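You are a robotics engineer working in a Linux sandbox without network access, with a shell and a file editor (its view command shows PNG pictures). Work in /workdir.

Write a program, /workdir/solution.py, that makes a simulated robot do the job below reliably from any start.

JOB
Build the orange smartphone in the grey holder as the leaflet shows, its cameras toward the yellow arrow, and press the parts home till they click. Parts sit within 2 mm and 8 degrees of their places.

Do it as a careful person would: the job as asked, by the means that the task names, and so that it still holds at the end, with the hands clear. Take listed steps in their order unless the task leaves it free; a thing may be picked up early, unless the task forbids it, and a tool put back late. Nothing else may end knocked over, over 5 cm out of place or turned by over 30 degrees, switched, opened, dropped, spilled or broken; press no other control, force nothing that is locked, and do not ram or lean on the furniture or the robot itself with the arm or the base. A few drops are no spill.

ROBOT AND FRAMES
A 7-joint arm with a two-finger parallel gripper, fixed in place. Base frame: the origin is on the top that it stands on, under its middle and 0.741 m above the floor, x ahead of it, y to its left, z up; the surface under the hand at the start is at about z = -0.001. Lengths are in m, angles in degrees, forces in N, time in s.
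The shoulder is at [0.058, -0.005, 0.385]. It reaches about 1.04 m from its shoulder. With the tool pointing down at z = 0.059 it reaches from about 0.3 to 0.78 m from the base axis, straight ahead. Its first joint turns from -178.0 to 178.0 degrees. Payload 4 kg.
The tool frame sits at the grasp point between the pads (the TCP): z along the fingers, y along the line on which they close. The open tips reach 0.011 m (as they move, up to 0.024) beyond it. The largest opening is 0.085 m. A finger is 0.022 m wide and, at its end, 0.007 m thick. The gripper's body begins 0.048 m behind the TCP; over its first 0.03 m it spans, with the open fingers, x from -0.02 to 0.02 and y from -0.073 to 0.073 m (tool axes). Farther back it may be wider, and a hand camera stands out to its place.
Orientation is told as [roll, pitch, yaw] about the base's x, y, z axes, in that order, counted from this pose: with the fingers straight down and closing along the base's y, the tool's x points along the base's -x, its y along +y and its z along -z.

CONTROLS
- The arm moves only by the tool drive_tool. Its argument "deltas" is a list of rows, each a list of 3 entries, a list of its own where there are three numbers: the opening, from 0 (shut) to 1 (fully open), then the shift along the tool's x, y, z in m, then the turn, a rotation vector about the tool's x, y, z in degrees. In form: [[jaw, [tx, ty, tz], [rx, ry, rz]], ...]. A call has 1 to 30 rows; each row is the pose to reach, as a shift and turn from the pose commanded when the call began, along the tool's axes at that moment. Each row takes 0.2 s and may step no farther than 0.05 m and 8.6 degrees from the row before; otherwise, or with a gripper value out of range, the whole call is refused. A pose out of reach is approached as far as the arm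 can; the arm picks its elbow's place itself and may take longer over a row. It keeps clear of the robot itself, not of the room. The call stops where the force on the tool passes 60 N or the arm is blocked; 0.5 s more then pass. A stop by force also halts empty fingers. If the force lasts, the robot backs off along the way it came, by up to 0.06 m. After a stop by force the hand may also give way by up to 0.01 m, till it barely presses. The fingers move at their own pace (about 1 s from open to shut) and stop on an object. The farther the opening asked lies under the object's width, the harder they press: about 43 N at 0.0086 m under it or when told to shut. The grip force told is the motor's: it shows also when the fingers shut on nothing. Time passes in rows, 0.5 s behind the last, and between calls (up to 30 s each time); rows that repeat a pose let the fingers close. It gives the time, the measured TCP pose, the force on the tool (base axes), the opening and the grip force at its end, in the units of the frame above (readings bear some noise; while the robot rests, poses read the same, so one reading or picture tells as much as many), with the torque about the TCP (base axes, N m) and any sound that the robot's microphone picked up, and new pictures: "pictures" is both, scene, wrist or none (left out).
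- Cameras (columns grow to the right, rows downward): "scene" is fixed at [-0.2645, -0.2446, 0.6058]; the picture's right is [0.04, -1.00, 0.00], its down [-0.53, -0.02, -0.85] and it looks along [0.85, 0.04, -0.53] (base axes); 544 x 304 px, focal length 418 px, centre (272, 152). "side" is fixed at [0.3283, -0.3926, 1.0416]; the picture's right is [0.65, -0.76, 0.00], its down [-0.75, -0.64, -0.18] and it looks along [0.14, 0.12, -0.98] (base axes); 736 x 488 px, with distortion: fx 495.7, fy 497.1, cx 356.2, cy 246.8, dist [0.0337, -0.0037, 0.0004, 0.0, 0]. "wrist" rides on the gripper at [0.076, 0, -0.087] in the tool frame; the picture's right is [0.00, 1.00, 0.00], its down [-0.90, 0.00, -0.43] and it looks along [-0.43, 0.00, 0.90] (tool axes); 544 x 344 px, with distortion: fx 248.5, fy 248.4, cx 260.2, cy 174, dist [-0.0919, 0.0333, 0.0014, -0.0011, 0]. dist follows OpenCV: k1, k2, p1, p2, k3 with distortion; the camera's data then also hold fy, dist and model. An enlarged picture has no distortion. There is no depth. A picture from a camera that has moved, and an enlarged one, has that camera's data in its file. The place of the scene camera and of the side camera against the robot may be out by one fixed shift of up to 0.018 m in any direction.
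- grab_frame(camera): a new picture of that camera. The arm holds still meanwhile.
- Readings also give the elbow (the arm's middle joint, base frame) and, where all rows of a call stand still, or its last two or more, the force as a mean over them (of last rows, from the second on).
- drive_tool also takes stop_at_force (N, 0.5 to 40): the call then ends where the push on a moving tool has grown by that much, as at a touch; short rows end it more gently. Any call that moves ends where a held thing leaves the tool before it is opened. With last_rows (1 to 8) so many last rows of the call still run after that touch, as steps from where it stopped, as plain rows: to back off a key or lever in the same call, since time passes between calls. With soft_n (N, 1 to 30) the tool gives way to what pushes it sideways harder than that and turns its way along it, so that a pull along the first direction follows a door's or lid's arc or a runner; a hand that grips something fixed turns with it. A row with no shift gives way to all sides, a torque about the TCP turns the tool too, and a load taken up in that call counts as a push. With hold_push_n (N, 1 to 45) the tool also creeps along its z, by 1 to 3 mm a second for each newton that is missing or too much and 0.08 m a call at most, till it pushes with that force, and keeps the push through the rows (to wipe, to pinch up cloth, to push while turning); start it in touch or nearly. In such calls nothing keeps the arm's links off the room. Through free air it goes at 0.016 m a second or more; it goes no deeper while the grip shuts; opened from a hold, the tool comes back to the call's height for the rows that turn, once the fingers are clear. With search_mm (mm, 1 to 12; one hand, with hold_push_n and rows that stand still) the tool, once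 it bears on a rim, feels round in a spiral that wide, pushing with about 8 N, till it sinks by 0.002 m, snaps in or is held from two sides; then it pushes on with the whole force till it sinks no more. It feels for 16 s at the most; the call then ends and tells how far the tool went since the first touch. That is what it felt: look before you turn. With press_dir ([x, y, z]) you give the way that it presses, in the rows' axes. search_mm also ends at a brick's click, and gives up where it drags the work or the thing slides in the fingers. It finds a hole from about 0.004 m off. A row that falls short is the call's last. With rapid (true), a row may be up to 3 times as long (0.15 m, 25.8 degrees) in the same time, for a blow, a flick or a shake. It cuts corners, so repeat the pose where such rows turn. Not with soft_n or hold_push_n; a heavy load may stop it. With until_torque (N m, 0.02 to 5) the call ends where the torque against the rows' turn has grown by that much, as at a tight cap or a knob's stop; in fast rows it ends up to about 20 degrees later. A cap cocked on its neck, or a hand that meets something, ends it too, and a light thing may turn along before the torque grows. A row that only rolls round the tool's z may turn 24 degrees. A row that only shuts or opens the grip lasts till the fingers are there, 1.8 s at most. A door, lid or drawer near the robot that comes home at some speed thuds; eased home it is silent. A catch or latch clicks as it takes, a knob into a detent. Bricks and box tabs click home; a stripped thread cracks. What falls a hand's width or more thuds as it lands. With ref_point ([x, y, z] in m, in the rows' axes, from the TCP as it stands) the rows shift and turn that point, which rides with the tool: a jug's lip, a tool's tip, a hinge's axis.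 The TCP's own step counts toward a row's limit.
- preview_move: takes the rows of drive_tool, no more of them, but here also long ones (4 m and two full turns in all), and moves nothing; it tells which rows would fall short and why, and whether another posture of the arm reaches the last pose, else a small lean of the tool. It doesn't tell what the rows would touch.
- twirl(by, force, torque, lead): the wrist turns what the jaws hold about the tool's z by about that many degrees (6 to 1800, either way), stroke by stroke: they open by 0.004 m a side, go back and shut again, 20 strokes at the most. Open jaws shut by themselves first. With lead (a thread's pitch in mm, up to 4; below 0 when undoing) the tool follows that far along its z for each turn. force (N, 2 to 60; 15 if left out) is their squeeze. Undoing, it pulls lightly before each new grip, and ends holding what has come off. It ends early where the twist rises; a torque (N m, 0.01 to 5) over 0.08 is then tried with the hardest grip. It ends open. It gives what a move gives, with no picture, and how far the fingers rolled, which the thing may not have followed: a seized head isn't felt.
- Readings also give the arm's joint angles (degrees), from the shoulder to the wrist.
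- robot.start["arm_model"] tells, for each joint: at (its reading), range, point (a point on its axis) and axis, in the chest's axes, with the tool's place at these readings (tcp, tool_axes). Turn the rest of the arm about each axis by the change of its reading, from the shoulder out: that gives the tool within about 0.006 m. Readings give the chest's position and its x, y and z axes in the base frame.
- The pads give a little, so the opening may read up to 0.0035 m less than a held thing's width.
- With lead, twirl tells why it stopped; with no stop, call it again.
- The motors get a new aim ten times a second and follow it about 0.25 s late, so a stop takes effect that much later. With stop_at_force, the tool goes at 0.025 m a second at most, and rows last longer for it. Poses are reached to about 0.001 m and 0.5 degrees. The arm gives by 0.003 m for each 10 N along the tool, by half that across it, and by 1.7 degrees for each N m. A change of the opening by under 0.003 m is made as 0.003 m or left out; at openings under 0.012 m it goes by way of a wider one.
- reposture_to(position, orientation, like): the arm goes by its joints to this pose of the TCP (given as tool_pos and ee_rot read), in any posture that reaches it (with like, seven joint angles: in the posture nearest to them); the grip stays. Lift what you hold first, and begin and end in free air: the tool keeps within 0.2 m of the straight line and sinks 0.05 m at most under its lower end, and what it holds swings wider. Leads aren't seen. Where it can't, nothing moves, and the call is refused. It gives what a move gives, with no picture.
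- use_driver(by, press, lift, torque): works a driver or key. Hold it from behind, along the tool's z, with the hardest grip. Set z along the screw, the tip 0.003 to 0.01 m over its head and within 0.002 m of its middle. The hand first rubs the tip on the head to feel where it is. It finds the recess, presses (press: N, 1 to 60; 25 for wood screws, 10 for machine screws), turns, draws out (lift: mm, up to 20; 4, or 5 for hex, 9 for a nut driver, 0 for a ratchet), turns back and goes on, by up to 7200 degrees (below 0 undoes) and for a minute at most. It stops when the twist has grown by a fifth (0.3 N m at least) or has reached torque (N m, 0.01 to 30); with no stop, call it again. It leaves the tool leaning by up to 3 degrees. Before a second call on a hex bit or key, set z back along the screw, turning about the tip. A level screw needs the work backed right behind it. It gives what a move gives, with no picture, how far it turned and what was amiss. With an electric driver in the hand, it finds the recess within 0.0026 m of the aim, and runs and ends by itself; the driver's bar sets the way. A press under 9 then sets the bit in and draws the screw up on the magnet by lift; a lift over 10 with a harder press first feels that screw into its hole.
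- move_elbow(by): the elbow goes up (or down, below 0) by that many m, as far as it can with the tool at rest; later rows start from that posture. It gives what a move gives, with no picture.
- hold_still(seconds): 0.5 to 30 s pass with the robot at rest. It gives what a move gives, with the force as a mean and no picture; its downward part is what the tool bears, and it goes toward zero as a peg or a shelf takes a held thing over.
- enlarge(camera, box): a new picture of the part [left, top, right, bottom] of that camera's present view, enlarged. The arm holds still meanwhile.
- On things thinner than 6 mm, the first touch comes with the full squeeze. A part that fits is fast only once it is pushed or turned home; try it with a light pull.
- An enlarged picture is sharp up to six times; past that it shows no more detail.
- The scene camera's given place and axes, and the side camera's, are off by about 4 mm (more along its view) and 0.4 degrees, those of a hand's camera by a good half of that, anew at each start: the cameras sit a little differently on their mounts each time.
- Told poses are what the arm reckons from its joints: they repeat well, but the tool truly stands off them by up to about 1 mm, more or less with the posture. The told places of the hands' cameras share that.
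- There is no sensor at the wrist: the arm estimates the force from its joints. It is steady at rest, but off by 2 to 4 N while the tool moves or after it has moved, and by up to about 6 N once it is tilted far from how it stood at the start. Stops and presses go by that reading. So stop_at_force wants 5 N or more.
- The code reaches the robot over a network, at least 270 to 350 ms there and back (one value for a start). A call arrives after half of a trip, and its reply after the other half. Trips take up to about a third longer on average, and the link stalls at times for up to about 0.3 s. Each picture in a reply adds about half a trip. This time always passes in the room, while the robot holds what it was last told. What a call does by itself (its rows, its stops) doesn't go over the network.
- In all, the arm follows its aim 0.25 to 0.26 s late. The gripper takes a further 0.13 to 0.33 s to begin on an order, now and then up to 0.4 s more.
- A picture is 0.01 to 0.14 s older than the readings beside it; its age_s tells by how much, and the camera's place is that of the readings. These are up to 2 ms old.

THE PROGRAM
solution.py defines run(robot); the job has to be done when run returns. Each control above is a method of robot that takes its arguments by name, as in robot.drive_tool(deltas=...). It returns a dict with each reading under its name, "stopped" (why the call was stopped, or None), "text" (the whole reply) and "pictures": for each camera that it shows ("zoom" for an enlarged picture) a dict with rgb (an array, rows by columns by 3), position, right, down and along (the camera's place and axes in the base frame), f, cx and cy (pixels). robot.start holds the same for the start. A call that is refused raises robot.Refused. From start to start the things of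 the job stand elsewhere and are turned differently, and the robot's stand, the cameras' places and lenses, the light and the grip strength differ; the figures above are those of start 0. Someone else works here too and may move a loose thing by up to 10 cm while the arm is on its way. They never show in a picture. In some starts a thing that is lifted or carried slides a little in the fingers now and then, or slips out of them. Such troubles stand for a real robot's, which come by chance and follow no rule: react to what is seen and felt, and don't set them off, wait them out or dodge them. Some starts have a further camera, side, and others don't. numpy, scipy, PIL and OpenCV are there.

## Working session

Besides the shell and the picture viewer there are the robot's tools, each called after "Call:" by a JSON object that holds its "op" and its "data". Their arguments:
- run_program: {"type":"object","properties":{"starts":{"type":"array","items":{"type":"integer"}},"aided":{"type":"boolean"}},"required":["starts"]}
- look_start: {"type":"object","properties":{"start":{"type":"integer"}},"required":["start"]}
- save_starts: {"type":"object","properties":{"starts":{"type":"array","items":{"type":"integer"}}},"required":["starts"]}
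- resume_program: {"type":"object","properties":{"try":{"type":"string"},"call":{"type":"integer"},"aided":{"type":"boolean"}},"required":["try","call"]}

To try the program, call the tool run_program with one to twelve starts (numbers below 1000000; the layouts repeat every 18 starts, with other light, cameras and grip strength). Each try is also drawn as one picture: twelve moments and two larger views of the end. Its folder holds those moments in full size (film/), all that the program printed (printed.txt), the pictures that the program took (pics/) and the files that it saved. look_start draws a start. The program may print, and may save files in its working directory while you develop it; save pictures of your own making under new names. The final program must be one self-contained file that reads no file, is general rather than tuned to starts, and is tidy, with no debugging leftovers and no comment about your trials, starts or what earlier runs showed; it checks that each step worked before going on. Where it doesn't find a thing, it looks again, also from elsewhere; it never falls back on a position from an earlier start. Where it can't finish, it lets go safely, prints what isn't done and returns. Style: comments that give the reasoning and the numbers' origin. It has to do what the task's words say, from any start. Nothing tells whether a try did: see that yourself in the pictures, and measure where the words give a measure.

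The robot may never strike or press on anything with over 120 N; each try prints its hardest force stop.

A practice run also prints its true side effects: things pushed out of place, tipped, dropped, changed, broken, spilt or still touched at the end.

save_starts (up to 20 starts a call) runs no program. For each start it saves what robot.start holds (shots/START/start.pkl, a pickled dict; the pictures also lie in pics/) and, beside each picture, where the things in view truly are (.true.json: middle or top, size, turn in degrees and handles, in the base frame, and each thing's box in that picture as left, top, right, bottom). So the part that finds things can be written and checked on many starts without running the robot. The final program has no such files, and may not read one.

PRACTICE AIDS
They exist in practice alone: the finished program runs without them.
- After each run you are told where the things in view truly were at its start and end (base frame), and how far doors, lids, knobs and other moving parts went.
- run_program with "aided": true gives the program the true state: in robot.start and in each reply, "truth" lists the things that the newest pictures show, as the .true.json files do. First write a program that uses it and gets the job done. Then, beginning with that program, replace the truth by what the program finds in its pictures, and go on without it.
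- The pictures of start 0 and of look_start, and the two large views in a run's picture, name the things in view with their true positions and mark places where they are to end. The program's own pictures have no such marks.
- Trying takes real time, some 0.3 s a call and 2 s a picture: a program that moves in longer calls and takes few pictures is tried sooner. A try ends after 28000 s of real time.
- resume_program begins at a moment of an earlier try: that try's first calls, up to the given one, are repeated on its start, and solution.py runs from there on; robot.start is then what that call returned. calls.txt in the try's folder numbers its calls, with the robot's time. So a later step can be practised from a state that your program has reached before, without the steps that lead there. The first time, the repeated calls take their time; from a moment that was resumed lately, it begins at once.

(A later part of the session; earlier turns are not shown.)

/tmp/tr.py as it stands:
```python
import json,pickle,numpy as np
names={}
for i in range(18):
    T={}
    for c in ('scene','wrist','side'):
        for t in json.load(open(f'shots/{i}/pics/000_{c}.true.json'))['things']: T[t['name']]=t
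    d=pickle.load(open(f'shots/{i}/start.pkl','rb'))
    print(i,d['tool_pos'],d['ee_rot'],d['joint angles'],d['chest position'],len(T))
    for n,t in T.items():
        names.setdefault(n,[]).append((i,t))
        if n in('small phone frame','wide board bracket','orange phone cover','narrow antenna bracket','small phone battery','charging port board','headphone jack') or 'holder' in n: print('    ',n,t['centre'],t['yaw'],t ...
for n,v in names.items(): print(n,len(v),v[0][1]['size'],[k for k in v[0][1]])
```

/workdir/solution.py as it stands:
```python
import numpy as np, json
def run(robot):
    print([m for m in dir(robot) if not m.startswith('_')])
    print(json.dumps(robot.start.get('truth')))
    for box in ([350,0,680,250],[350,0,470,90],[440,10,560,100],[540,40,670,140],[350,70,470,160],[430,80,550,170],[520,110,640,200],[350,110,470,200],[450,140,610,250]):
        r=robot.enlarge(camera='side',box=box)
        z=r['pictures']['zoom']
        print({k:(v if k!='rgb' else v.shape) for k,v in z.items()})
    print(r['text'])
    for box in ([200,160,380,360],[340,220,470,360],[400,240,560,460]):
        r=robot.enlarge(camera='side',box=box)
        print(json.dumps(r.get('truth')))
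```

```bash
cd /workdir; ls -R runs | head -60; cut -c1-600 runs/002_start16/printed.txt
```

```text
runs:
002_start16

runs/002_start16:
calls.txt
film
film.png
pics
printed.txt
solution.py

runs/002_start16/film:
00_0s.png
01_0s.png
02_0s.png
03_5s.png
04_5s.png
05_5s.png
06_5s.png
07_5s.png
08_5s.png
09_7s.png
10_7s.png
11_7s.png

runs/002_start16/pics:
000_scene.json
000_scene.png
000_side.json
000_side.png
000_wrist.json
000_wrist.png
001_zoom.json
001_zoom.png
002_zoom.json
002_zoom.png
003_zoom.json
003_zoom.png
004_zoom.json
004_zoom.png
005_zoom.json
005_zoom.png
006_zoom.json
006_zoom.png
007_zoom.json
007_zoom.png
008_zoom.json
008_zoom.png
009_zoom.json
009_zoom.png
010_zoom.json
010_zoom.png
012_zoom.json
012_zoom.png
013_zoom.json
013_zoom.png
['Refused', 'start']
[{"name": "small phone frame", "centre": [0.444, 0.192, 0.006], "size": [0.059, 0.126, 0.004], "yaw": 10.0, "tilt": 0, "foot_top_z": [0.004, 0.008]}, {"name": "phone earpiece", "centre": [0.384, 0.365, 0.006], "size": [0.015, 0.009, 0.003], "yaw": 10.0, "tilt": 0, "foot_top_z": [0.004, 0.008]}, {"name": "headphone jack", "centre": [0.296, 0.349, 0.006], "size": [0.007, 0.014, 0.004], "yaw": 10.0, "tilt": 0, "foot_top_z": [0.004, 0.008]}, {"name": "sim reader", "centre": [0.362, 0.234, 0.006], "size": [0.011, 0.024, 0.003], "yaw": 10.0, "tilt": 0, "foot_top_z": [0.004, 0.007]}, {"name": "memory
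{'position': array([ 0.702 , -0.1805,  0.9698]), 'right': array([0.9126, 0.4089, 0.    ]), 'down': array([ 0.3588, -0.8008, -0.4796]), 'along': array([-0.1961,  0.4377, -0.8775]), 'f': 1298.6, 'cx': 59.3, 'cy': 480.0, 'age_s': 0.111, 'rgb': (486, 736, 3)}
{'position': array([ 0.702 , -0.1805,  0.9698]), 'right': array([0.9126, 0.4089, 0.    ]), 'down': array([ 0.3588, -0.8008, -0.4796]), 'along': array([-0.1961,  0.4377, -0.8775]), 'f': 3617.0, 'cx': 75.2, 'cy': 1337.0, 'age_s': 0.059, 'rgb': (486, 736, 3)}
{'position': array([ 0.702 , -0.1805,  0.9698]), 'right': array([0.9126, 0.4089, 0.    ]), 'down': array([ 0.3588, -0.8008, -0.4796]), 'along': array([-0.1961,  0.4377, -0.8775]), 'f': 3610.2, 'cx': -411.9, 'cy': 1280.2, 'age_s': 0.083, 'rgb': (486, 736, 3)}
{'position': array([ 0.702 , -0.1805,  0.9698]), 'right': array([0.9126, 0.4089, 0.    ]), 'down': array([ 0.3588, -0.8008, -0.4796]), 'along': array([-0.1961,  0.4377, -0.8775]), 'f': 3244.5, 'cx': -841.1, 'cy': 1003.8, 'age_s': 0.111, 'rgb': (486, 736, 3)}
{'position': array([ 0.702 , -0.1805,  0.9698]), 'right': array([0.9126, 0.4089, 0.    ]), 'down': array([ 0.3588, -0.8008, -0.4796]), 'along': array([-0.1961,  0.4377, -0.8775]), 'f': 3603.6, 'cx': 76.0, 'cy': 956.1, 'age_s': 0.098, 'rgb': (486, 736, 3)}
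{'position': array([ 0.702 , -0.1805,  0.9698]), 'right': array([0.9126, 0.4089, 0.    ]), 'down': array([ 0.3588, -0.8008, -0.4796]), 'along': array([-0.1961,  0.4377, -0.8775]), 'f': 3600.3, 'cx': -356.6, 'cy': 900.9, 'age_s': 0.056, 'rgb': (486, 736, 3)}
{'position': array([ 0.702 , -0.1805,  0.9698]), 'right': array([0.9126, 0.4089, 0.    ]), 'down': array([ 0.3588, -0.8008, -0.4796]), 'along': array([-0.1961,  0.4377, -0.8775]), 'f': 3600.3, 'cx': -841.4, 'cy': 738.2, 'age_s': 0.08, 'rgb': (486, 736, 3)}
{'position': array([ 0.702 , -0.1805,  0.9698]), 'right': array([0.9126, 0.4089, 0.    ]), 'down': array([ 0.3588, -0.8008, -0.4796]), 'along': array([-0.1961,  0.4377, -0.8775]), 'f': 3600.3, 'cx': 76.1, 'cy': 739.6, 'age_s': 0.095, 'rgb': (486, 736, 3)}
{'position': array([ 0.702 , -0.1805,  0.9698]), 'right': array([0.9126, 0.4089, 0.    ]), 'down': array([ 0.3588, -0.8008, -0.4796]), 'along': array([-0.1961,  0.4377, -0.8775]), 'f': 2943.8, 'cx': -400.9, 'cy': 472.0, 'age_s': 0.109, 'rgb': (486, 736, 3)}
4.44 times; it has an f, cx and cy of its own
[{"name": "small phone frame", "centre": [0.444, 0.192, 0.006], "size": [0.059, 0.126, 0.004], "yaw": 10.0, "tilt": 0, "foot_top_z": [0.004, 0.008]}, {"name": "phone earpiece", "centre": [0.384, 0.365, 0.006], "size": [0.015, 0.009, 0.003], "yaw": 10.0, "tilt": 0, "foot_top_z": [0.004, 0.008]}, {"name": "headphone jack", "centre": [0.296, 0.349, 0.006], "size": [0.007, 0.014, 0.004], "yaw": 10.0, "tilt": 0, "foot_top_z": [0.004, 0.008]}, {"name": "sim reader", "centre": [0.362, 0.234, 0.006], "size": [0.011, 0.024, 0.003], "yaw": 10.0, "tilt": 0, "foot_top_z": [0.004, 0.007]}, {"name": "memory
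[{"name": "small phone frame", "centre": [0.444, 0.192, 0.006], "size": [0.059, 0.126, 0.004], "yaw": 10.0, "tilt": 0, "foot_top_z": [0.004, 0.008]}, {"name": "phone earpiece", "centre": [0.384, 0.365, 0.006], "size": [0.015, 0.009, 0.003], "yaw": 10.0, "tilt": 0, "foot_top_z": [0.004, 0.008]}, {"name": "headphone jack", "centre": [0.296, 0.349, 0.006], "size": [0.007, 0.014, 0.004], "yaw": 10.0, "tilt": 0, "foot_top_z": [0.004, 0.008]}, {"name": "sim reader", "centre": [0.362, 0.234, 0.006], "size": [0.011, 0.024, 0.003], "yaw": 10.0, "tilt": 0, "foot_top_z": [0.004, 0.007]}, {"name": "memory
[{"name": "small phone frame", "centre": [0.444, 0.192, 0.006], "size": [0.059, 0.126, 0.004], "yaw": 10.0, "tilt": 0, "foot_top_z": [0.004, 0.008]}, {"name": "phone earpiece", "centre": [0.384, 0.365, 0.006], "size": [0.015, 0.009, 0.003], "yaw": 10.0, "tilt": 0, "foot_top_z": [0.004, 0.008]}, {"name": "headphone jack", "centre": [0.296, 0.349, 0.006], "size": [0.007, 0.014, 0.004], "yaw": 10.0, "tilt": 0, "foot_top_z": [0.004, 0.008]}, {"name": "sim reader", "centre": [0.362, 0.234, 0.006], "size": [0.011, 0.024, 0.003], "yaw": 10.0, "tilt": 0, "foot_top_z": [0.004, 0.007]}, {"name": "memory
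```

View /workdir/runs/002_start16/pics/001_zoom.png

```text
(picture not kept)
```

View /workdir/runs/002_start16/pics/004_zoom.png

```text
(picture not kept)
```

```bash
cd /workdir; cat > /tmp/leaf.py <<'E'
import cv2,json,numpy as np
d='runs/002_start16/pics/'
def K(n):
    j=json.load(open(d+n+'_zoom.json')); return np.array([[j['f'],0,j['cx']],[0,j['f'],j['cy']],[0,0,1]])
src=np.float32([[137,12],[632,186],[493,475],[64,305]])
W,H=2200,1300
Hm=cv2.getPerspectiveTransform(src,np.float32([[0,0],[W,0],[W,H],[0,H]]))
out=cv2.warpPerspective(cv2.imread(d+'001_zoom.png'),Hm,(W,H),flags=cv2.INTER_CUBIC)
for i in range(2,10):
    n='%03d'%i
    im=cv2.imread(d+n+'_zoom.png'); M=Hm@K('001')@np.linalg.inv(K(n))
    w=cv2.warpPerspective(im,M,(W,H),flags=cv2.INTER_CUBIC); m=cv2.warpPerspective(np.ones(im.shape[:2],np.float32),M,(W,H))>.999
    m=cv2.erode(m.astype(np.uint8),np.ones((5,5)))>0
    out[m]=w[m]
out=np.clip(out*1.7,0,255).astype(np.uint8)
cv2.imwrite('leaflet.png',out)
E
python3 /tmp/leaf.py
```

```text
(no output)
```

View /workdir/leaflet.png

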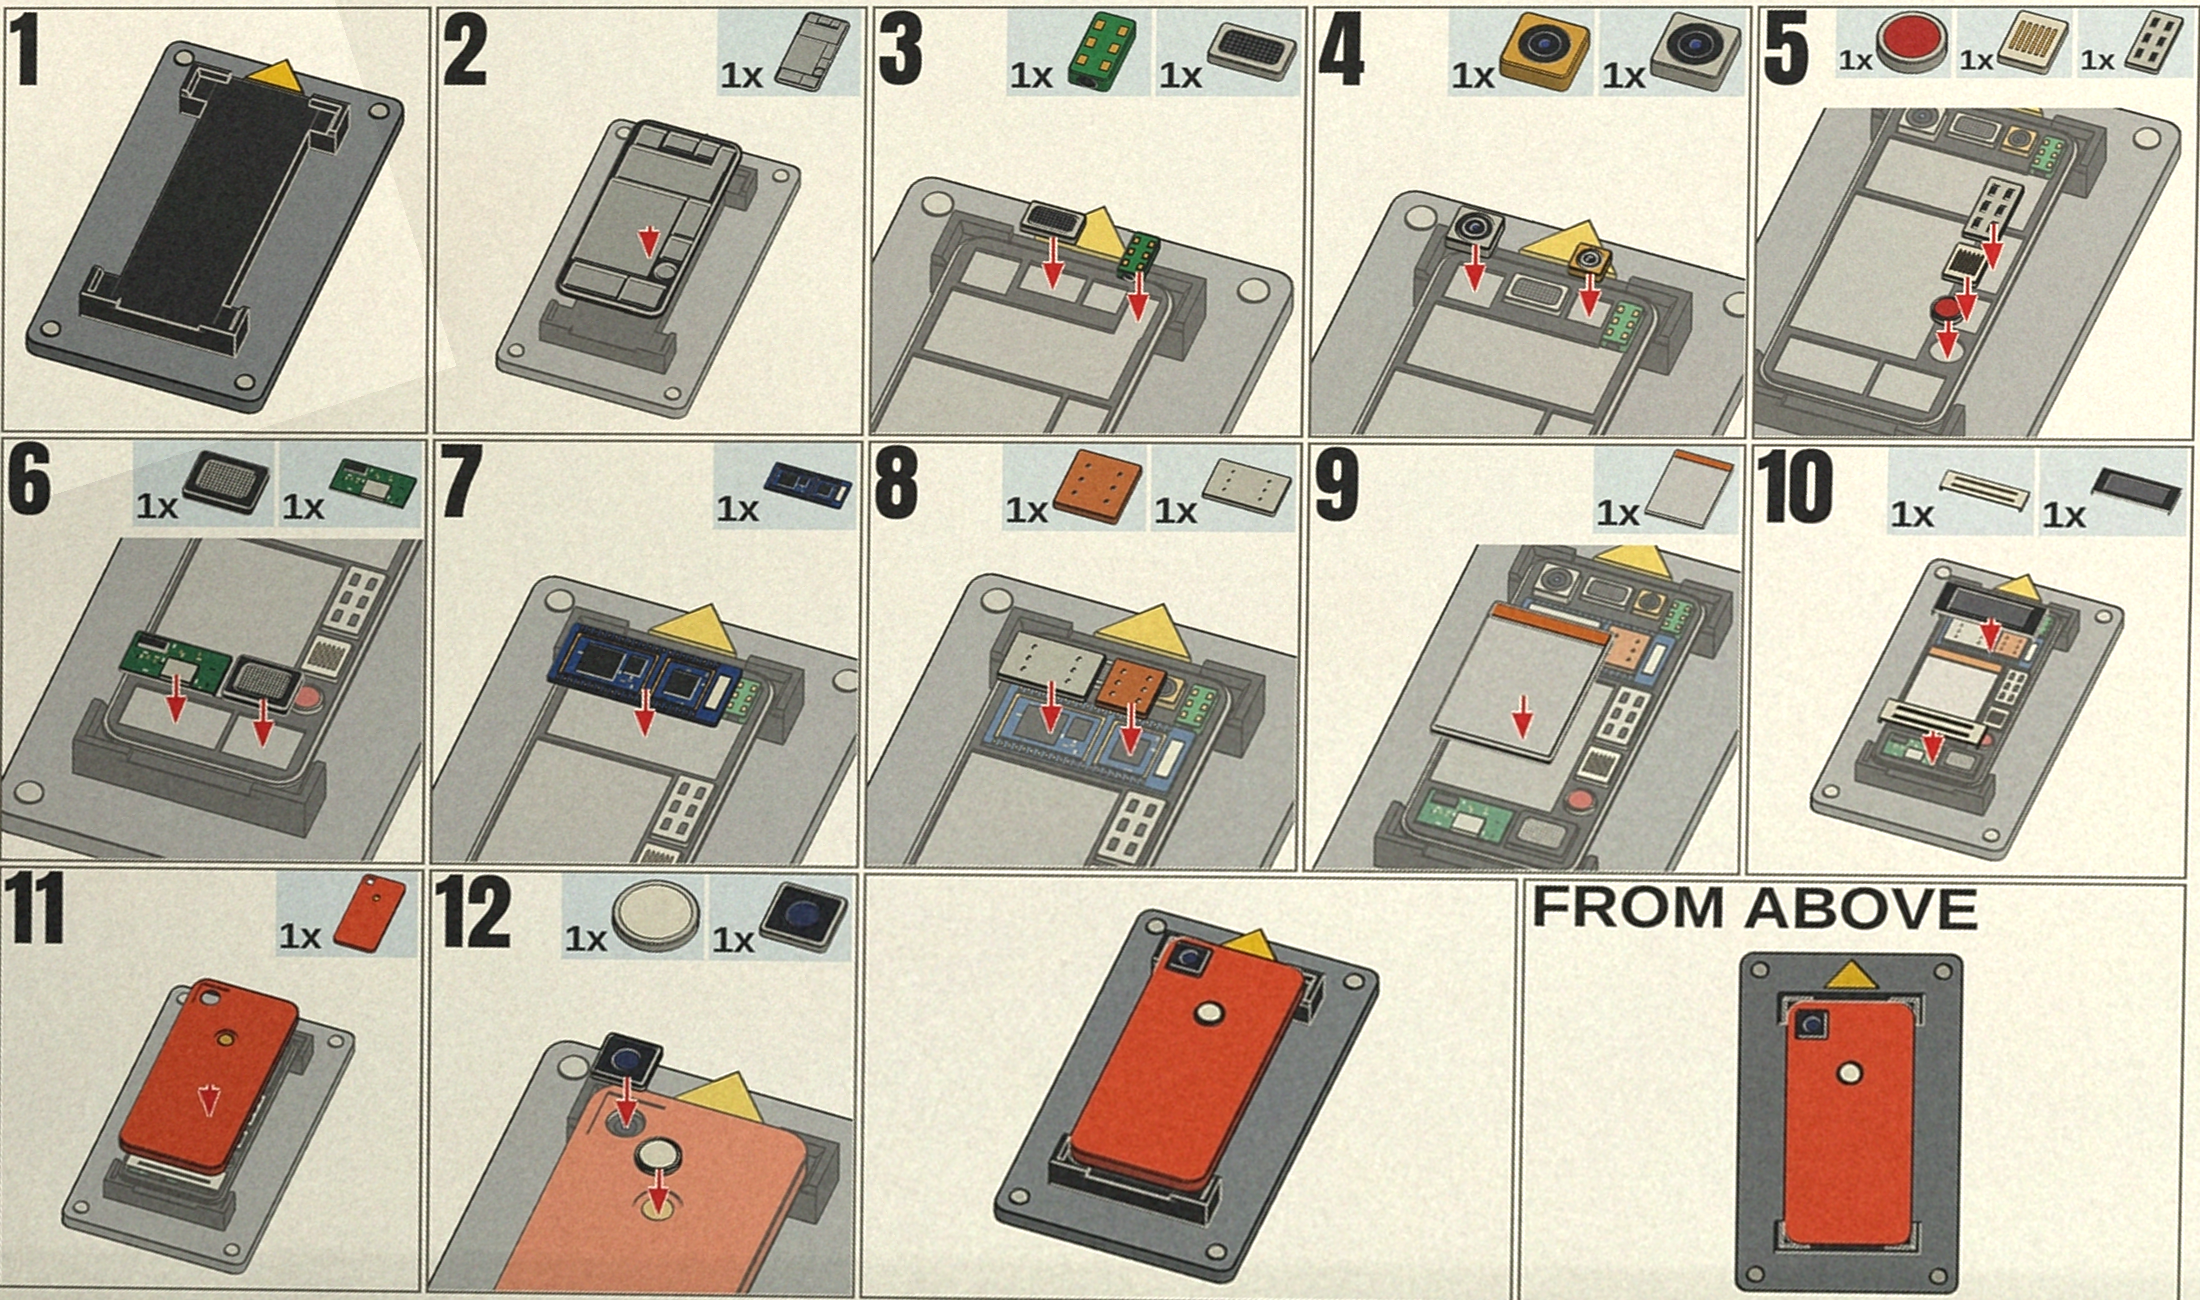

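```bash
mkdir -p /workdir/dev; cd /workdir
cat > dev/base.py <<'E'
import numpy as np, json, pickle, os
from scipy.spatial.transform import Rotation as Rot
R0=np.diag([-1.,1.,-1.])
def rpy(r): return Rot.from_euler('xyz',r,degrees=True).as_matrix()@R0
def to_rpy(R): return Rot.from_matrix(R@R0).as_euler('xyz',degrees=True)
def Rz(a): return Rot.from_euler('z',a,degrees=True).as_matrix()
def Ry(a): return Rot.from_euler('y',a,degrees=True).as_matrix()
def Rx(a): return Rot.from_euler('x',a,degrees=True).as_matrix()
class Arm:
    def __init__(s,robot):
        s.r=robot; s.last=robot.start; s.sync(); s.jaw=1.0; s.log=[]
    def sync(s):
        s.p=np.array(s.last['tool_pos']); s.R=rpy(s.last['ee_rot'])
    def row(s,p,R,jaw):
        return [float(jaw),(s.R.T@(p-s.p)).tolist(),Rot.from_matrix(s.R.T@R).as_rotvec(degrees=True).tolist()]
    def move(s,p=None,R=None,jaw=None,step=.04,turn=8,hold=0,**kw):
        p=s.p if p is None else np.array(p,float); R=s.R if R is None else R
        if jaw is not None: s.jaw=jaw
        rv=Rot.from_matrix(s.R.T@R).as_rotvec(degrees=True)
        n=max(1,int(np.ceil(max(np.linalg.norm(p-s.p)/step,np.linalg.norm(rv)/turn))))
        P=[(s.p+(p-s.p)*k/n,s.R@Rot.from_rotvec(rv*k/n,degrees=True).as_matrix()) for k in range(1,n+1)]+[(p,R)]*hold
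        for i in range(0,len(P),30):
            c=P[i:i+30]
            s.last=s.r.drive_tool(deltas=[s.row(a,b,s.jaw) for a,b in c],**kw)
            s.p,s.R=c[-1]
            if s.last['stopped']: print('STOP',s.last['stopped']); s.sync(); break
        return s.last
    def rep(s,p,R,**kw):
        s.last=s.r.reposture_to(position=[float(v) for v in p],orientation=to_rpy(R).tolist(),**kw); s.p=np.array(p,float); s.R=R
        return s.last
    def pic(s,box=None,cam='wrist',tag=''):
        r=s.r.grab_frame(camera=cam) if box is None else s.r.enlarge(camera=cam,box=[int(b) for b in box])
        z=dict(list(r['pictures'].values())[0]); z['tool']=(s.last['tool_pos'],s.last['ee_rot']); z['q']=s.last['joint angles']; z['tag']=tag; z['truth']=r.get('truth'); z['box']=box; z['opening']=s.last['opening']
        s.log.append(z); return z
    def show(s,t=''):
        l=s.last; print(t,'t',l['time'],'cmd',np.round(s.p,4),np.round(to_rpy(s.R),1),'is',l['tool_pos'],l['ee_rot'],'F',l['contact_force'],'o',l['opening'],l['gripper_force'],'q',l['joint angles'])
    def save(s): pickle.dump(s.log,open('log.pkl','wb'))
CAMP=np.array([.076,0,-.087]); CAMA=np.array([-.43,0,.903])
def view(a,t,yaw,pitch,dist):
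    R=Rz(yaw)@Ry(pitch)@R0
    a.move(np.array(t)-R@(CAMP+CAMA*dist),R,hold=1)
def proj(z,P):
    d=np.array(P)-z['position']; return np.array([z['cx']+z['f']*(d@z['right'])/(d@z['along']),z['cy']+z['f']*(d@z['down'])/(d@z['along'])])
E
cat > dev/e1.py <<'E'
def run(robot):
    print(os.getcwd(), os.path.exists('/workdir/dev/base.py'))
    a=Arm(robot)
    T={t['name']:t for t in robot.start['truth']}
    r=a.move([.4,0.1,.25],R0); print(r['text']); print([k for k in r])
    for x in (.15,.18,.2,.22,.25,.28,.76,.78,.79,.8,.82):
        print(x,robot.preview_move(deltas=[a.row(np.array([x,0,.1]),R0,1),a.row(np.array([x,0,.015]),R0,1)])['text'])
    for x,t in ((.85,-10),(.85,-15),(.92,-25),(.92,-30),(.98,-35),(.98,-45),(1.0,-50),(1.02,-60),(.18,10),(.18,20)):
        r=robot.preview_move(deltas=[a.row(np.array([x-.05,0,.1]),Ry(t)@R0,1),a.row(np.array([x,0,.015]),Ry(t)@R0,1)]);print(x,t,r['text'])
    print({k:v for k,v in r.items() if k!='truth'})
    fr=np.array(T['small phone frame']['centre'])
    view(a,fr,0,25.5,.2); a.show()
    r=robot.grab_frame(camera='wrist'); print(r['text'],[k for k in r])
    a.pic(); a.pic([130,80,400,260]); a.pic([215,145,305,202])
    view(a,[.4,.03,0],0,25.5,.2); a.show()
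    z=a.pic(); a.pic([100,50,440,290]); print(z['truth'])
    view(a,[.33,-.11,0],0,25.5,.2); a.show()
    z=a.pic(); a.pic([100,50,440,290]); print(z['truth'])
    a.save()
E
cat dev/base.py dev/e1.py > solution.py
```

```text
(no output)
```

Call:
{"op": "run_program", "data": {"starts": [3], "aided": true}}

```text
start 3: the program ran to its end; ended at 20 s after 33 calls; force stops 0; side effects: none; picture: runs/003_start3/film.png
truly, at the start (base frame, m): small phone frame middle [0.315, 0.206, 0.004], turned -117.0 degrees; phone earpiece middle [0.489, 0.153, 0.004], turned -117.0 degrees; headphone jack middle [0.529, 0.233, 0.005], turned -117.0 degrees; sim reader middle [0.397, 0.248, 0.004], turned -117.0 degrees; memory card reader middle [0.418, 0.289, 0.004], turned -117.0 degrees; phone loudspeaker middle [0.309, -0.073, 0.005], turned -123.0 degrees; rear camera middle [0.469, 0.111, 0.005], turned -117.0 degrees; front camera middle [0.51, 0.194, 0.005], turned -117.0 degrees; small main board middle [0.423, 0.154, 0.004], turned -117.0 degrees; large shield middle [0.454, 0.217, 0.004], turned -117.0 degrees; small shield middle [0.477, 0.262, 0.004], turned -117.0 degrees; charging port board middle [0.32, 0.329, 0.005], turned -117.0 degrees; small phone battery middle [0.242, -0.038, 0.005], turned -123.0 degrees; wide board bracket middle [0.491, -0.055, -0.006], turned -138.0 degrees; narrow antenna bracket middle [0.422, -0.174, 0.002], turned -123.0 degrees; orange phone cover middle [0.222, -0.208, -0.005], turned 74.0 degrees
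truly, at the end (base frame, m): small phone frame middle [0.315, 0.206, 0.004], turned -117.0 degrees; phone earpiece middle [0.489, 0.153, 0.004], turned -117.0 degrees; headphone jack middle [0.529, 0.233, 0.005], turned -117.0 degrees; sim reader middle [0.397, 0.248, 0.004], turned -117.0 degrees; memory card reader middle [0.418, 0.289, 0.004], turned -117.0 degrees; phone loudspeaker middle [0.309, -0.073, 0.005], turned -123.0 degrees; rear camera middle [0.469, 0.111, 0.005], turned -117.0 degrees; small main board middle [0.423, 0.154, 0.004], turned -117.0 degrees; large shield middle [0.454, 0.217, 0.004], turned -117.0 degrees; small shield middle [0.477, 0.262, 0.004], turned -117.0 degrees; charging port board middle [0.32, 0.329, 0.005], turned -117.0 degrees; small phone battery middle [0.242, -0.038, 0.005], turned -123.0 degrees; wide board bracket middle [0.491, -0.055, -0.006], turned -138.0 degrees; narrow antenna bracket middle [0.422, -0.174, 0.002], turned -123.0 degrees; orange phone cover middle [0.222, -0.208, -0.005], turned 74.0 degrees; camera glass middle [0.356, -0.101, 0.004], turned -123.0 degrees
] [-0.1, 25.6, 0.0] F [1.5, 0.4, -1.8] o 0.0852 0.0 q [14.1, 58.1, 44.4, 107.3, -33.0, 56.7, -132.0]
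[{'name': 'small phone frame', 'centre': [0.315, 0.206, 0.004], 'size': [0.059, 0.126, 0.004], 'yaw': -117.0, 'tilt': 0, 'foot_top_z': [0.003, 0.006]}, {'name': 'phone earpiece', 'centre': [0.489, 0.153, 0.004], 'size': [0.015, 0.009, 0.003], 'yaw': -117.0, 'tilt': 0, 'foot_top_z': [0.003, 0.006]}, {'name': 'headphone jack', 'centre': [0.529, 0.233, 0.005], 'size': [0.007, 0.014, 0.004], 'yaw': -117.0, 'tilt': 0, 'foot_top_z': [0.003, 0.007]}, {'name': 'sim reader', 'centre': [0.397, 0.248, 0.004], 'size': [0.011, 0.024, 0.003], 'yaw': -117.0, 'tilt': 0, 'foot_top_z': [0.003, 0.006]}, {'name': 'memory card reader', 'centre': [0.418, 0.289, 0.004], 'size': [0.011, 0.014, 0.003], 'yaw': -117.0, 'tilt': 0, 'foot_top_z': [0.003, 0.006]}, {'name': 'phone loudspeaker', 'centre': [0.309, -0.073, 0.005], 'size': [0.019, 0.015, 0.004], 'yaw': -123.0, 'tilt': 0, 'foot_top_z': [0.003, 0.007]}, {'name': 'rear camera', 'centre': [0.469, 0.111, 0.005], 'size': [0.012, 0.012, 0.005], 'yaw': -117.0, 'tilt': 0, 'foot_top_z': [0.003, 0.008]}, {'name': 'small main board', 'centre': [0.423, 0.154, 0.004], 'size': [0.05, 0.022, 0.003], 'yaw': -117.0, 'tilt': 0, 'foot_top_z': [0.003, 0.005]}, {'name': 'large shield', 'centre': [0.454, 0.217, 0.004], 'size': [0.024, 0.016, 0.003], 'yaw': -117.0, 'tilt': 0, 'foot_top_z': [0.003, 0.005]}, {'name': 'small shield', 'centre': [0.477, 0.262, 0.004], 'size': [0.014, 0.016, 0.003], 'yaw': -117.0, 'tilt': 0, 'foot_top_z': [0.003, 0.005]}, {'name': 'charging port board', 'centre': [0.32, 0.329, 0.005], 'size': [0.028, 0.015, 0.004], 'yaw': -117.0, 'tilt': 0, 'foot_top_z': [0.003, 0.007]}, {'name': 'small phone battery', 'centre': [0.242, -0.038, 0.005], 'size': [0.04, 0.057, 0.005], 'yaw': -123.0, 'tilt': 0, 'foot_top_z': [0.003, 0.007]}, {'name': 'wide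 board bracket', 'centre': [0.491, -0.055, -0.006], 'size': [0.053, 0.021, 0.005], 'yaw': -138.0, 'tilt': 0, 'foot_top_z': [-0.008, -0.004]}, {'name': 'narrow antenna bracket', 'centre': [0.422, -0.174, 0.002], 'size': [0.053, 0.014, 0.004], 'yaw': -123.0, 'tilt': 0, 'foot_top_z': [0.0, 0.004]}, {'name': 'orange phone cover', 'centre': [0.222, -0.208, -0.005], 'size': [0.059, 0.126, 0.008], 'yaw': 74.0, 'tilt': 0, 'foot_top_z': [-0.008, -0.001]}, {'name': 'camera glass', 'centre': [0.356, -0.101, 0.004], 'size': [0.015, 0.015, 0.003], 'yaw': -123.0, 'tilt': 0, 'foot_top_z': [0.003, 0.005]}]
```

```bash
cd /workdir; cut -c1-420 runs/003_start3/printed.txt | grep -v "^\[{'name"; ls runs/003_start3 runs/003_start3/pics
```

```text
/workdir/runs/003_start3 True
time: 2.8
tool_pos: [0.4006, 0.0995, 0.2501]
ee_rot: [0.0, 0.1, 0.0]
contact_force: [0.4, 0.4, -0.6]
ft_torque: [0.08, 0.05, 0.05]
opening: 0.0852
gripper_force: 0.0
joint angles: [58.6, 26.1, 57.8, 118.2, -28.7, 51.0, -164.6]
elbow: [0.166, 0.1581, 0.7599]
joints allow a turn about the tool's z of: [60.0, -360.0]
chest position: [-0.0001, 0.0001, 0.3847]
chest axes: [[1.0, 0.0, 0.0], [0.0, 1.0, 0.0], [0.0, 0.0, 1.0]]
['stopped', 'text', 'time', 'tool_pos', 'ee_rot', 'contact_force', 'ft_torque', 'opening', 'gripper_force', 'joint angles', 'elbow', "joints allow a turn about the tool's z of", 'chest position', 'chest axes', 'truth', 'pictures']
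0.15 would fall short: row 1, 2 (row 1: joint 4, 7 at its end (1 is at the shoulder); short by 0.156 m and 0.0 degrees; no clear posture reaches the last pose from here; it does with the tool turned by [0.0, 30.0, 0.0] degrees about the base axes)
0.18 would fall short: row 1, 2 (row 1: joint 4 at its end (1 is at the shoulder); short by 0.135 m and 0.0 degrees; no clear posture reaches the last pose from here; it does with the tool turned by [-21.0, 21.0, 0.0] degrees about the base axes)
0.2 would fall short: row 1, 2 (row 1: joint 4 at its end (1 is at the shoulder); short by 0.117 m and 0.0 degrees; no clear posture reaches the last pose from here; it does with the tool turned by [0.0, 15.0, 0.0] degrees about the base axes)
0.22 would fall short: row 1, 2 (row 1: joint 4, 7 at its end (1 is at the shoulder); short by 0.094 m and 0.0 degrees; no clear posture reaches the last pose from here; it does with the tool turned by [-11.0, 11.0, 0.0] degrees about the base axes)
0.25 would fall short: row 1, 2 (row 1: joint 4 at its end (1 is at the shoulder); short by 0.069 m and 0.0 degrees; no clear posture reaches the last pose from here; it does with the tool turned by [-11.0, 11.0, 0.0] degrees about the base axes)
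0.28 would fall short: row 1, 2 (row 1: joint 4 at its end (1 is at the shoulder); short by 0.033 m and 0.0 degrees; no clear posture reaches the last pose from here; it does with the tool turned by [-15.0, 0.0, 0.0] degrees about the base axes)
0.76 every row is in reach
0.78 every row is in reach
0.79 every row is in reach
0.8 would fall short: row 1, 2 (row 1: joint 7 at its end (1 is at the shoulder); short by 0.009 m and 0.0 degrees; no clear posture reaches the last pose from here; it does with the tool turned by [0.0, -15.0, 0.0] degrees about the base axes)
0.82 would fall short: row 1, 2 (row 1: joint 7 at its end (1 is at the shoulder); short by 0.032 m and 0.0 degrees; no clear posture reaches the last pose from here; it does with the tool turned by [0.0, -15.0, 0.0] degrees about the base axes)
0.85 -10 would fall short: row 2 (row 2: joint 7 at its end (1 is at the shoulder); short by 0.011 m and 0.0 degrees; no clear posture reaches the last pose from here; it does with the tool turned by [0.0, -15.0, 0.0] degrees about the base axes)
0.85 -15 every row is in reach
0.92 -25 every row is in reach
0.92 -30 every row is in reach
0.98 -35 would fall short: row 2 (row 2: joint 7 at its end (1 is at the shoulder); short by 0.029 m and 0.0 degrees; no clear posture reaches the last pose from here; it does with the tool turned by [0.0, -30.0, 0.0] degrees about the base axes)
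0.98 -45 every row is in reach
1.0 -50 every row is in reach
1.02 -60 every row is in reach
0.18 10 would fall short: row 1, 2 (row 1: joint 4 at its end (1 is at the shoulder); short by 0.15 m and 4.0 degrees; no clear posture reaches the last pose from here; it does with the tool turned by [-10.0, 11.0, 2.0] degrees about the base axes)
0.18 20 would fall short: row 1, 2 (row 1: joint 4, 7 at its end (1 is at the shoulder); short by 0.106 m and 6.0 degrees; another posture of the arm reaches the last pose)
{'stopped': None, 'text': 'would fall short: row 1, 2 (row 1: joint 4, 7 at its end (1 is at the shoulder); short by 0.106 m and 6.0 degrees; another posture of the arm reaches the last pose)', 'would fall short': 'row 1, 2 (row 1: joint 4, 7 at its end (1 is at the shoulder); short by 0.106 m and 6.0 degrees; another posture of the arm reaches the last pose)', 'pictures': {}}
 t 11.3 cmd [0.3463 0.206  0.0928] [ 0.  25.5  0. ] is [0.3472, 0.2062, 0.0924] [-0.1, 25.6, 0.0] F [1.7, 1.7, 0.3] o 0.0852 0.2 q [50.1, 56.3, 38.0, 103.2, -43.8, 64.8, -167.1]
taken ['stopped', 'text', 'taken', 'truth', 'pictures']
 t 15.3 cmd [0.4313 0.03   0.0888] [ 0.  25.5  0. ] is [0.4327, 0.0301, 0.0892] [0.0, 25.6, 0.0] F [0.9, 2.1, 1.7] o 0.0852 0.1 q [28.1, 60.5, 42.0, 95.1, -36.4, 67.9, -150.8]
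 t 18.8 cmd [ 0.3613 -0.11    0.0888] [ 0.  25.5  0. ] is [0.3624, -0.1097, 0.0891] [-0.1, 25.6, 0.0] F [1.5, 0.4, -1.8] o 0.0852 0.0 q [14.1, 58.1, 44.4, 107.3, -33.0, 56.7, -132.0]
runs/003_start3:
calls.txt
film
film.png
log.pkl
pics
printed.txt
solution.py

runs/003_start3/pics:
000_scene.json
000_scene.png
000_side.json
000_side.png
000_wrist.json
000_wrist.png
026_wrist.json
026_wrist.png
027_wrist.json
027_wrist.png
028_zoom.json
028_zoom.png
029_zoom.json
029_zoom.png
031_wrist.json
031_wrist.png
032_zoom.json
032_zoom.png
035_wrist.json
035_wrist.png
036_zoom.json
036_zoom.png
```

```bash
cd /workdir; cat > dev/mont.py <<'E'
import sys,cv2,numpy as np
def mont(ims,cols,out,scale=1):
    h=max(i.shape[0] for i in ims); w=max(i.shape[1] for i in ims)
    rows=(len(ims)+cols-1)//cols
    M=np.zeros((rows*h,cols*w,3),np.uint8)
    for k,i in enumerate(ims): M[k//cols*h:k//cols*h+i.shape[0],k%cols*w:k%cols*w+i.shape[1]]=i
    if scale!=1: M=cv2.resize(M,None,fx=scale,fy=scale,interpolation=cv2.INTER_CUBIC if scale>1 else cv2.INTER_AREA)
    cv2.imwrite(out,M)
if __name__=='__main__':
    mont([cv2.imread(f) for f in sys.argv[3:]],int(sys.argv[1]),'/tmp/m.png',float(sys.argv[2]))
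E
python3 dev/mont.py 3 1 runs/003_start3/pics/0{27,28,29,31,32,36}*.png
```

```text
(no output)
```

View /tmp/m.png

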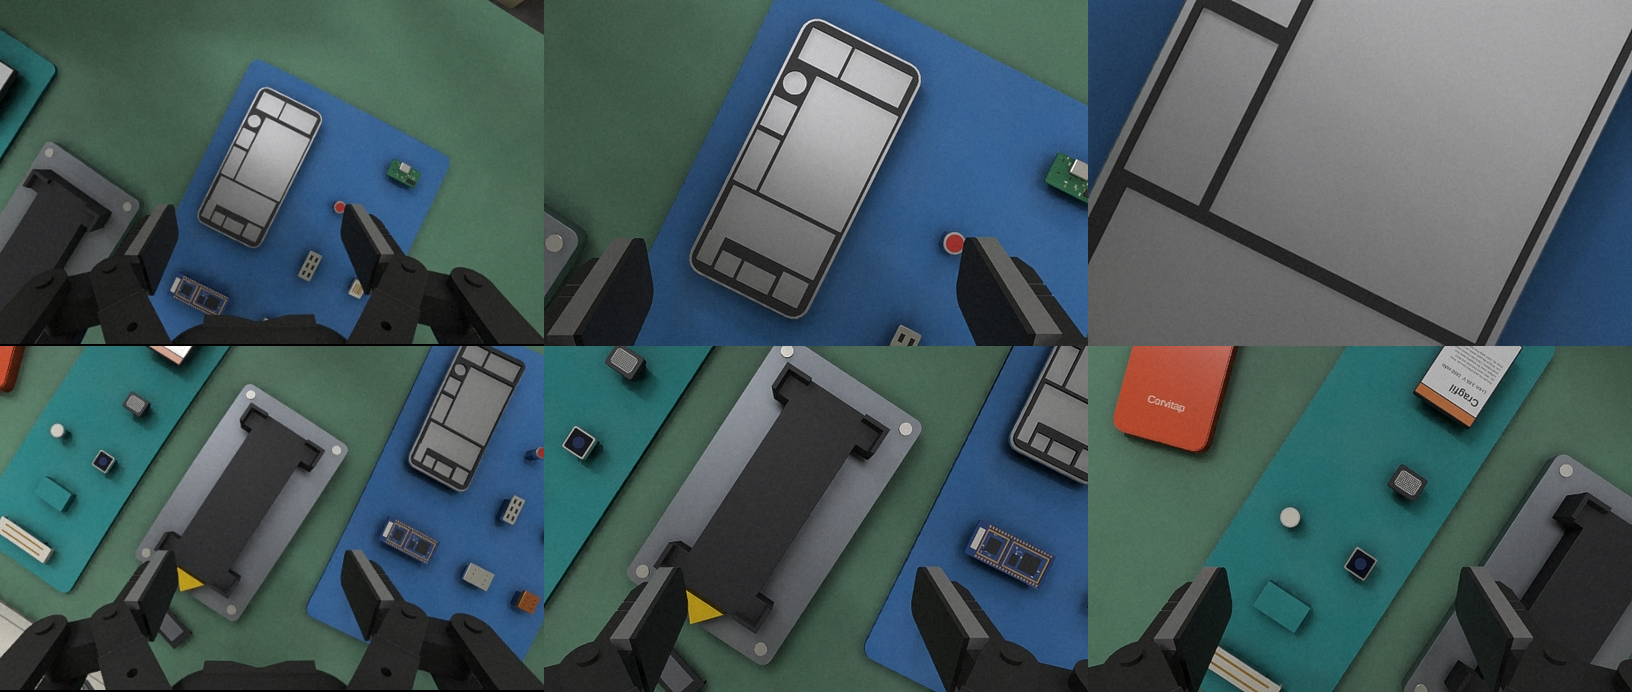

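Call:
{"op": "save_starts", "data": {"starts": [18,19,20,21,22,28,30,32,34,36,46,52,1000,1001,1002,1003,50004,50005,900006,900007]}}

```text
shots/18: start.pkl, pics/000_scene.true.json, pics/000_wrist.true.json, pics/000_side.true.json
shots/19: start.pkl, pics/000_scene.true.json, pics/000_wrist.true.json, pics/000_side.true.json
shots/20: start.pkl, pics/000_scene.true.json, pics/000_wrist.true.json, pics/000_side.true.json
shots/21: start.pkl, pics/000_scene.true.json, pics/000_wrist.true.json, pics/000_side.true.json
shots/22: start.pkl, pics/000_scene.true.json, pics/000_wrist.true.json, pics/000_side.true.json
shots/28: start.pkl, pics/000_scene.true.json, pics/000_wrist.true.json, pics/000_side.true.json
shots/30: start.pkl, pics/000_scene.true.json, pics/000_wrist.true.json, pics/000_side.true.json
shots/32: start.pkl, pics/000_scene.true.json, pics/000_wrist.true.json, pics/000_side.true.json
shots/34: start.pkl, pics/000_scene.true.json, pics/000_wrist.true.json, pics/000_side.true.json
shots/36: start.pkl, pics/000_scene.true.json, pics/000_wrist.true.json, pics/000_side.true.json
shots/46: start.pkl, pics/000_scene.true.json, pics/000_wrist.true.json, pics/000_side.true.json
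shots/52: start.pkl, pics/000_scene.true.json, pics/000_wrist.true.json, pics/000_side.true.json
shots/1000: start.pkl, pics/000_scene.true.json, pics/000_wrist.true.json, pics/000_side.true.json
shots/1001: start.pkl, pics/000_scene.true.json, pics/000_wrist.true.json, pics/000_side.true.json
shots/1002: start.pkl, pics/000_scene.true.json, pics/000_wrist.true.json, pics/000_side.true.json
shots/1003: start.pkl, pics/000_scene.true.json, pics/000_wrist.true.json, pics/000_side.true.json
shots/50004: start.pkl, pics/000_scene.true.json, pics/000_wrist.true.json, pics/000_side.true.json
shots/50005: start.pkl, pics/000_scene.true.json, pics/000_wrist.true.json, pics/000_side.true.json
shots/900006: start.pkl, pics/000_scene.true.json, pics/000_wrist.true.json, pics/000_side.true.json
shots/900007: start.pkl, pics/000_scene.true.json, pics/000_wrist.true.json, pics/000_side.true.json
```

```bash
cd /workdir; cat > /tmp/tr2.py <<'E'
import json,pickle,numpy as np,glob,sys
sys.path.insert(0,'dev')
from base import *
for i in sorted([int(f.split('/')[1]) for f in glob.glob('shots/*')],key=lambda i:(i%18,i)):
    T={}
    for f in glob.glob(f'shots/{i}/pics/*.true.json'):
        for t in json.load(open(f))['things']: T[t['name']]=t
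    d=pickle.load(open(f'shots/{i}/start.pkl','rb'))
    w=d['pictures']['wrist']; R=rpy(d['ee_rot'])
    g=lambda n:(T[n]['centre'],T[n]['yaw']) if n in T else None
    print(i%18,i,len(d['pictures']),g('small phone frame'),g('wide board bracket'),np.round(R.T@(w['position']-d['tool_pos']),3),np.round(R.T@w['along'],2),w['f'],np.round(d['pictures']['scene']['position'],2),d['pictures']['scene']['f'])
E
python3 /tmp/tr2.py
```

```text
0 0 3 ([0.416, -0.206, 0.012], -24.0) ([0.625, -0.423, 0.003], -17.0) [ 0.075 -0.001 -0.088] [-0.43  0.    0.9 ] 248.5 [-0.26 -0.24  0.61] 417.6
0 18 3 ([0.416, -0.206, 0.01], -24.0) ([0.625, -0.423, 0.001], -17.0) [ 0.074 -0.    -0.088] [-0.43 -0.    0.9 ] 248.5 [-0.16 -0.16  0.74] 411.4
0 36 3 ([0.416, -0.206, 0.011], -24.0) ([0.625, -0.423, 0.003], -17.0) [ 0.075 -0.    -0.088] [-0.43 -0.    0.9 ] 248.5 [ 0.52 -0.93  0.84] 417.6
0 50004 3 ([0.416, -0.206, 0.009], -24.0) ([0.625, -0.423, 0.0], -17.0) [ 0.074 -0.001 -0.088] [-0.43 -0.    0.9 ] 248.5 [-0.23 -0.16  0.64] 417.6
1 1 3 ([0.408, -0.133, 0.007], -44.0) ([0.411, -0.304, -0.004], 153.0) [ 0.074 -0.001 -0.088] [-0.43 -0.    0.9 ] 248.5 [ 0.57 -0.97  0.79] 417.6
1 19 3 ([0.408, -0.133, 0.005], -44.0) ([0.411, -0.304, -0.005], 153.0) [ 0.074 -0.001 -0.088] [-0.43  0.    0.9 ] 248.5 [ 0.28 -1.02  0.7 ] 417.6
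1 50005 3 ([0.408, -0.133, 0.009], -44.0) ([0.411, -0.304, -0.002], 153.0) [ 0.075 -0.001 -0.088] [-0.43  0.    0.9 ] 248.5 [ 0.4  -0.88  0.88] 417.6
2 2 3 ([0.473, 0.1, 0.004], 3.0) ([0.686, 0.257, 0.001], 145.0) [ 0.074 -0.    -0.088] [-0.43 -0.    0.9 ] 248.5 [ 1.04 -0.46  0.78] 404.9
2 20 3 ([0.473, 0.099, 0.012], 3.0) ([0.686, 0.257, 0.008], 145.0) [ 0.075 -0.    -0.088] [-0.43  0.    0.9 ] 248.5 [ 1.06 -0.5   0.78] 417.6
3 3 3 ([0.315, 0.206, 0.004], -117.0) ([0.491, -0.055, -0.006], -138.0) [ 0.074 -0.001 -0.088] [-0.43  0.    0.9 ] 248.5 [0.48 0.71 0.7 ] 414.2
3 21 3 ([0.315, 0.206, 0.005], -117.0) ([0.491, -0.055, -0.005], -138.0) [ 0.074 -0.    -0.088] [-0.43  0.    0.9 ] 248.5 [0.51 0.65 0.75] 417.6
4 4 3 ([0.199, -0.34, 0.006], -63.0) ([0.248, -0.462, 0.001], 64.0) [ 0.075 -0.    -0.088] [-0.43 -0.    0.9 ] 248.5 [-0.35  0.01  0.64] 417.6
4 22 3 ([0.199, -0.34, 0.007], -63.0) ([0.248, -0.462, 0.002], 64.0) [ 0.074 -0.    -0.088] [-0.43 -0.    0.9 ] 248.5 [-0.09 -1.14  0.81] 397.1
5 5 3 ([0.406, 0.135, 0.009], -123.0) ([0.229, 0.088, -0.001], -169.0) [ 0.075 -0.    -0.088] [-0.43 -0.    0.9 ] 248.5 [0.58 0.69 0.68] 417.6
6 6 3 ([0.39, 0.209, 0.007], -122.0) ([0.403, -0.065, 0.002], 4.0) [ 0.075 -0.    -0.088] [-0.43  0.    0.9 ] 248.5 [0.6  0.79 0.48] 390.2
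6 900006 3 ([0.39, 0.209, 0.008], -122.0) ([0.403, -0.065, 0.003], 4.0) [ 0.075 -0.    -0.088] [-0.43 -0.    0.9 ] 248.5 [0.55 0.79 0.5 ] 386.7
7 7 3 ([0.394, -0.125, 0.005], -54.0) ([0.453, -0.272, -0.006], -25.0) [ 0.075 -0.    -0.088] [-0.43  0.    0.9 ] 248.5 [ 0.61 -0.9   0.79] 394.3
7 900007 3 ([0.395, -0.196, 0.013], -54.0) ([0.454, -0.343, 0.002], -25.0) [ 0.075 -0.001 -0.088] [-0.43  0.    0.9 ] 248.5 [ 0.56 -1.1   0.71] 417.6
8 8 3 ([0.406, 0.128, 0.006], -6.0) ([0.506, 0.365, -0.004], -110.0) [ 0.074 -0.001 -0.088] [-0.43 -0.    0.9 ] 248.5 [ 1.37 -0.04  0.68] 417.6
9 9 3 ([0.449, 0.058, 0.011], -137.0) ([0.462, -0.058, 0.008], 90.0) [ 0.074 -0.001 -0.088] [-0.43 -0.    0.9 ] 248.5 [0.67 0.56 0.62] 393.4
10 10 3 ([0.422, 0.079, 0.011], -144.0) ([0.334, -0.276, 0.009], -129.0) [ 0.074 -0.001 -0.088] [-0.43  0.    0.9 ] 248.5 [0.48 0.67 0.58] 397.1
10 28 3 ([0.422, 0.079, 0.009], -144.0) ([0.334, -0.276, 0.007], -129.0) [ 0.074 -0.001 -0.088] [-0.43  0.    0.9 ] 248.5 [0.31 0.68 0.61] 417.6
10 46 3 ([0.422, 0.079, 0.006], -144.0) ([0.334, -0.276, 0.004], -129.0) [ 0.074 -0.001 -0.088] [-0.43 -0.    0.9 ] 248.5 [0.52 0.57 0.72] 401.1
10 1000 3 ([0.422, 0.079, 0.01], -144.0) ([0.334, -0.276, 0.009], -129.0) [ 0.074  0.    -0.088] [-0.43 -0.    0.9 ] 248.5 [0.58 0.61 0.63] 384.8
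11 11 3 ([0.187, -0.353, 0.008], -69.0) ([0.34, -0.354, -0.001], 31.0) [ 0.075 -0.    -0.088] [-0.43  0.    0.9 ] 248.5 [-0.06 -1.    0.94] 417.6
11 1001 3 ([0.187, -0.353, 0.005], -69.0) ([0.34, -0.354, -0.003], 31.0) [ 0.074 -0.001 -0.088] [-0.43  0.    0.9 ] 248.5 [-0.31  0.06  0.73] 417.6
12 12 3 ([0.293, 0.1, 0.003], -136.0) ([0.156, -0.385, -0.002], 175.0) [ 0.074 -0.    -0.088] [-0.43  0.    0.9 ] 248.5 [0.29 0.68 0.65] 389.2
12 30 3 ([0.293, 0.1, 0.005], -136.0) ([0.156, -0.385, 0.0], 175.0) [ 0.075 -0.    -0.088] [-0.43 -0.    0.9 ] 248.5 [0.47 0.51 0.8 ] 390.8
12 1002 3 ([0.293, 0.1, 0.008], -136.0) ([0.156, -0.385, 0.004], 175.0) [ 0.074 -0.001 -0.089] [-0.43  0.    0.9 ] 248.5 [0.6  0.7  0.47] 417.6
13 13 3 ([0.378, 0.108, 0.007], -112.0) ([0.301, -0.327, -0.004], 101.0) [ 0.074 -0.    -0.088] [-0.43 -0.    0.9 ] 248.5 [0.54 0.63 0.65] 405.2
13 1003 3 ([0.378, 0.108, 0.01], -112.0) ([0.301, -0.327, -0.001], 101.0) [ 0.074 -0.001 -0.088] [-0.43  0.    0.9 ] 248.5 [0.45 0.61 0.72] 414.2
14 14 3 ([0.363, 0.162, 0.009], -136.0) ([0.162, 0.08, -0.001], -120.0) [ 0.074 -0.    -0.088] [-0.43  0.    0.9 ] 248.5 [0.27 0.76 0.71] 417.6
14 32 3 ([0.363, 0.162, 0.006], -136.0) ([0.162, 0.08, -0.004], -120.0) [ 0.075 -0.    -0.088] [-0.43 -0.    0.9 ] 248.5 [0.67 0.51 0.86] 417.6
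15 15 3 ([0.348, 0.265, 0.011], -116.0) ([0.28, -0.215, 0.004], 92.0) [ 0.074 -0.    -0.088] [-0.43  0.    0.9 ] 248.5 [0.26 0.92 0.47] 410.6
16 16 3 ([0.444, 0.192, 0.006], 10.0) ([0.918, 0.349, -0.004], 29.0) [ 0.074 -0.    -0.088] [-0.43  0.    0.9 ] 248.5 [ 1.28 -0.04  0.69] 380.3
16 34 3 ([0.444, 0.192, 0.003], 10.0) ([0.918, 0.349, -0.008], 29.0) [ 0.075 -0.001 -0.088] [-0.43  0.    0.9 ] 248.5 [ 1.1  -0.25  0.76] 417.6
16 52 3 ([0.444, 0.192, 0.009], 10.0) ([0.918, 0.349, -0.002], 29.0) [ 0.074 -0.001 -0.088] [-0.43  0.    0.9 ] 248.5 [ 1.25 -0.07  0.72] 384.4
17 17 3 ([0.424, 0.04, 0.003], -37.0) ([0.742, -0.055, -0.004], -85.0) [ 0.074 -0.    -0.088] [-0.43 -0.    0.9 ] 248.5 [ 1.05 -0.64  0.6 ] 391.6
```

```bash
cd /workdir; cat > /tmp/a.py <<'E'
import pickle,numpy as np,cv2
d=pickle.load(open('shots/7/start.pkl','rb'))
z=d['pictures']['wrist']
def hit(u,v,h):
    K=np.array([[z['f'],0,z['cx']],[0,z['fy'],z['cy']],[0,0,1]])
    x,y=cv2.undistortPoints(np.float32([[[u,v]]]),K,np.array(z['dist'])).ravel()
    r=z['along']+x*z['right']+y*z['down']; return z['position']+r*(h-z['position'][2])/r[2]
for p in ((300,137),(335,180),(209,191),(233,175),(240,202)): print(hit(*p,0.003))
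E
python3 /tmp/a.py
```

```text
[ 0.57675474 -0.19630895  0.003     ]
[ 0.64922422 -0.13384545  0.003     ]
[ 0.66951723 -0.34116205  0.003     ]
[ 0.64006597 -0.29979798  0.003     ]
[ 0.69084095 -0.29036725  0.003     ]
```

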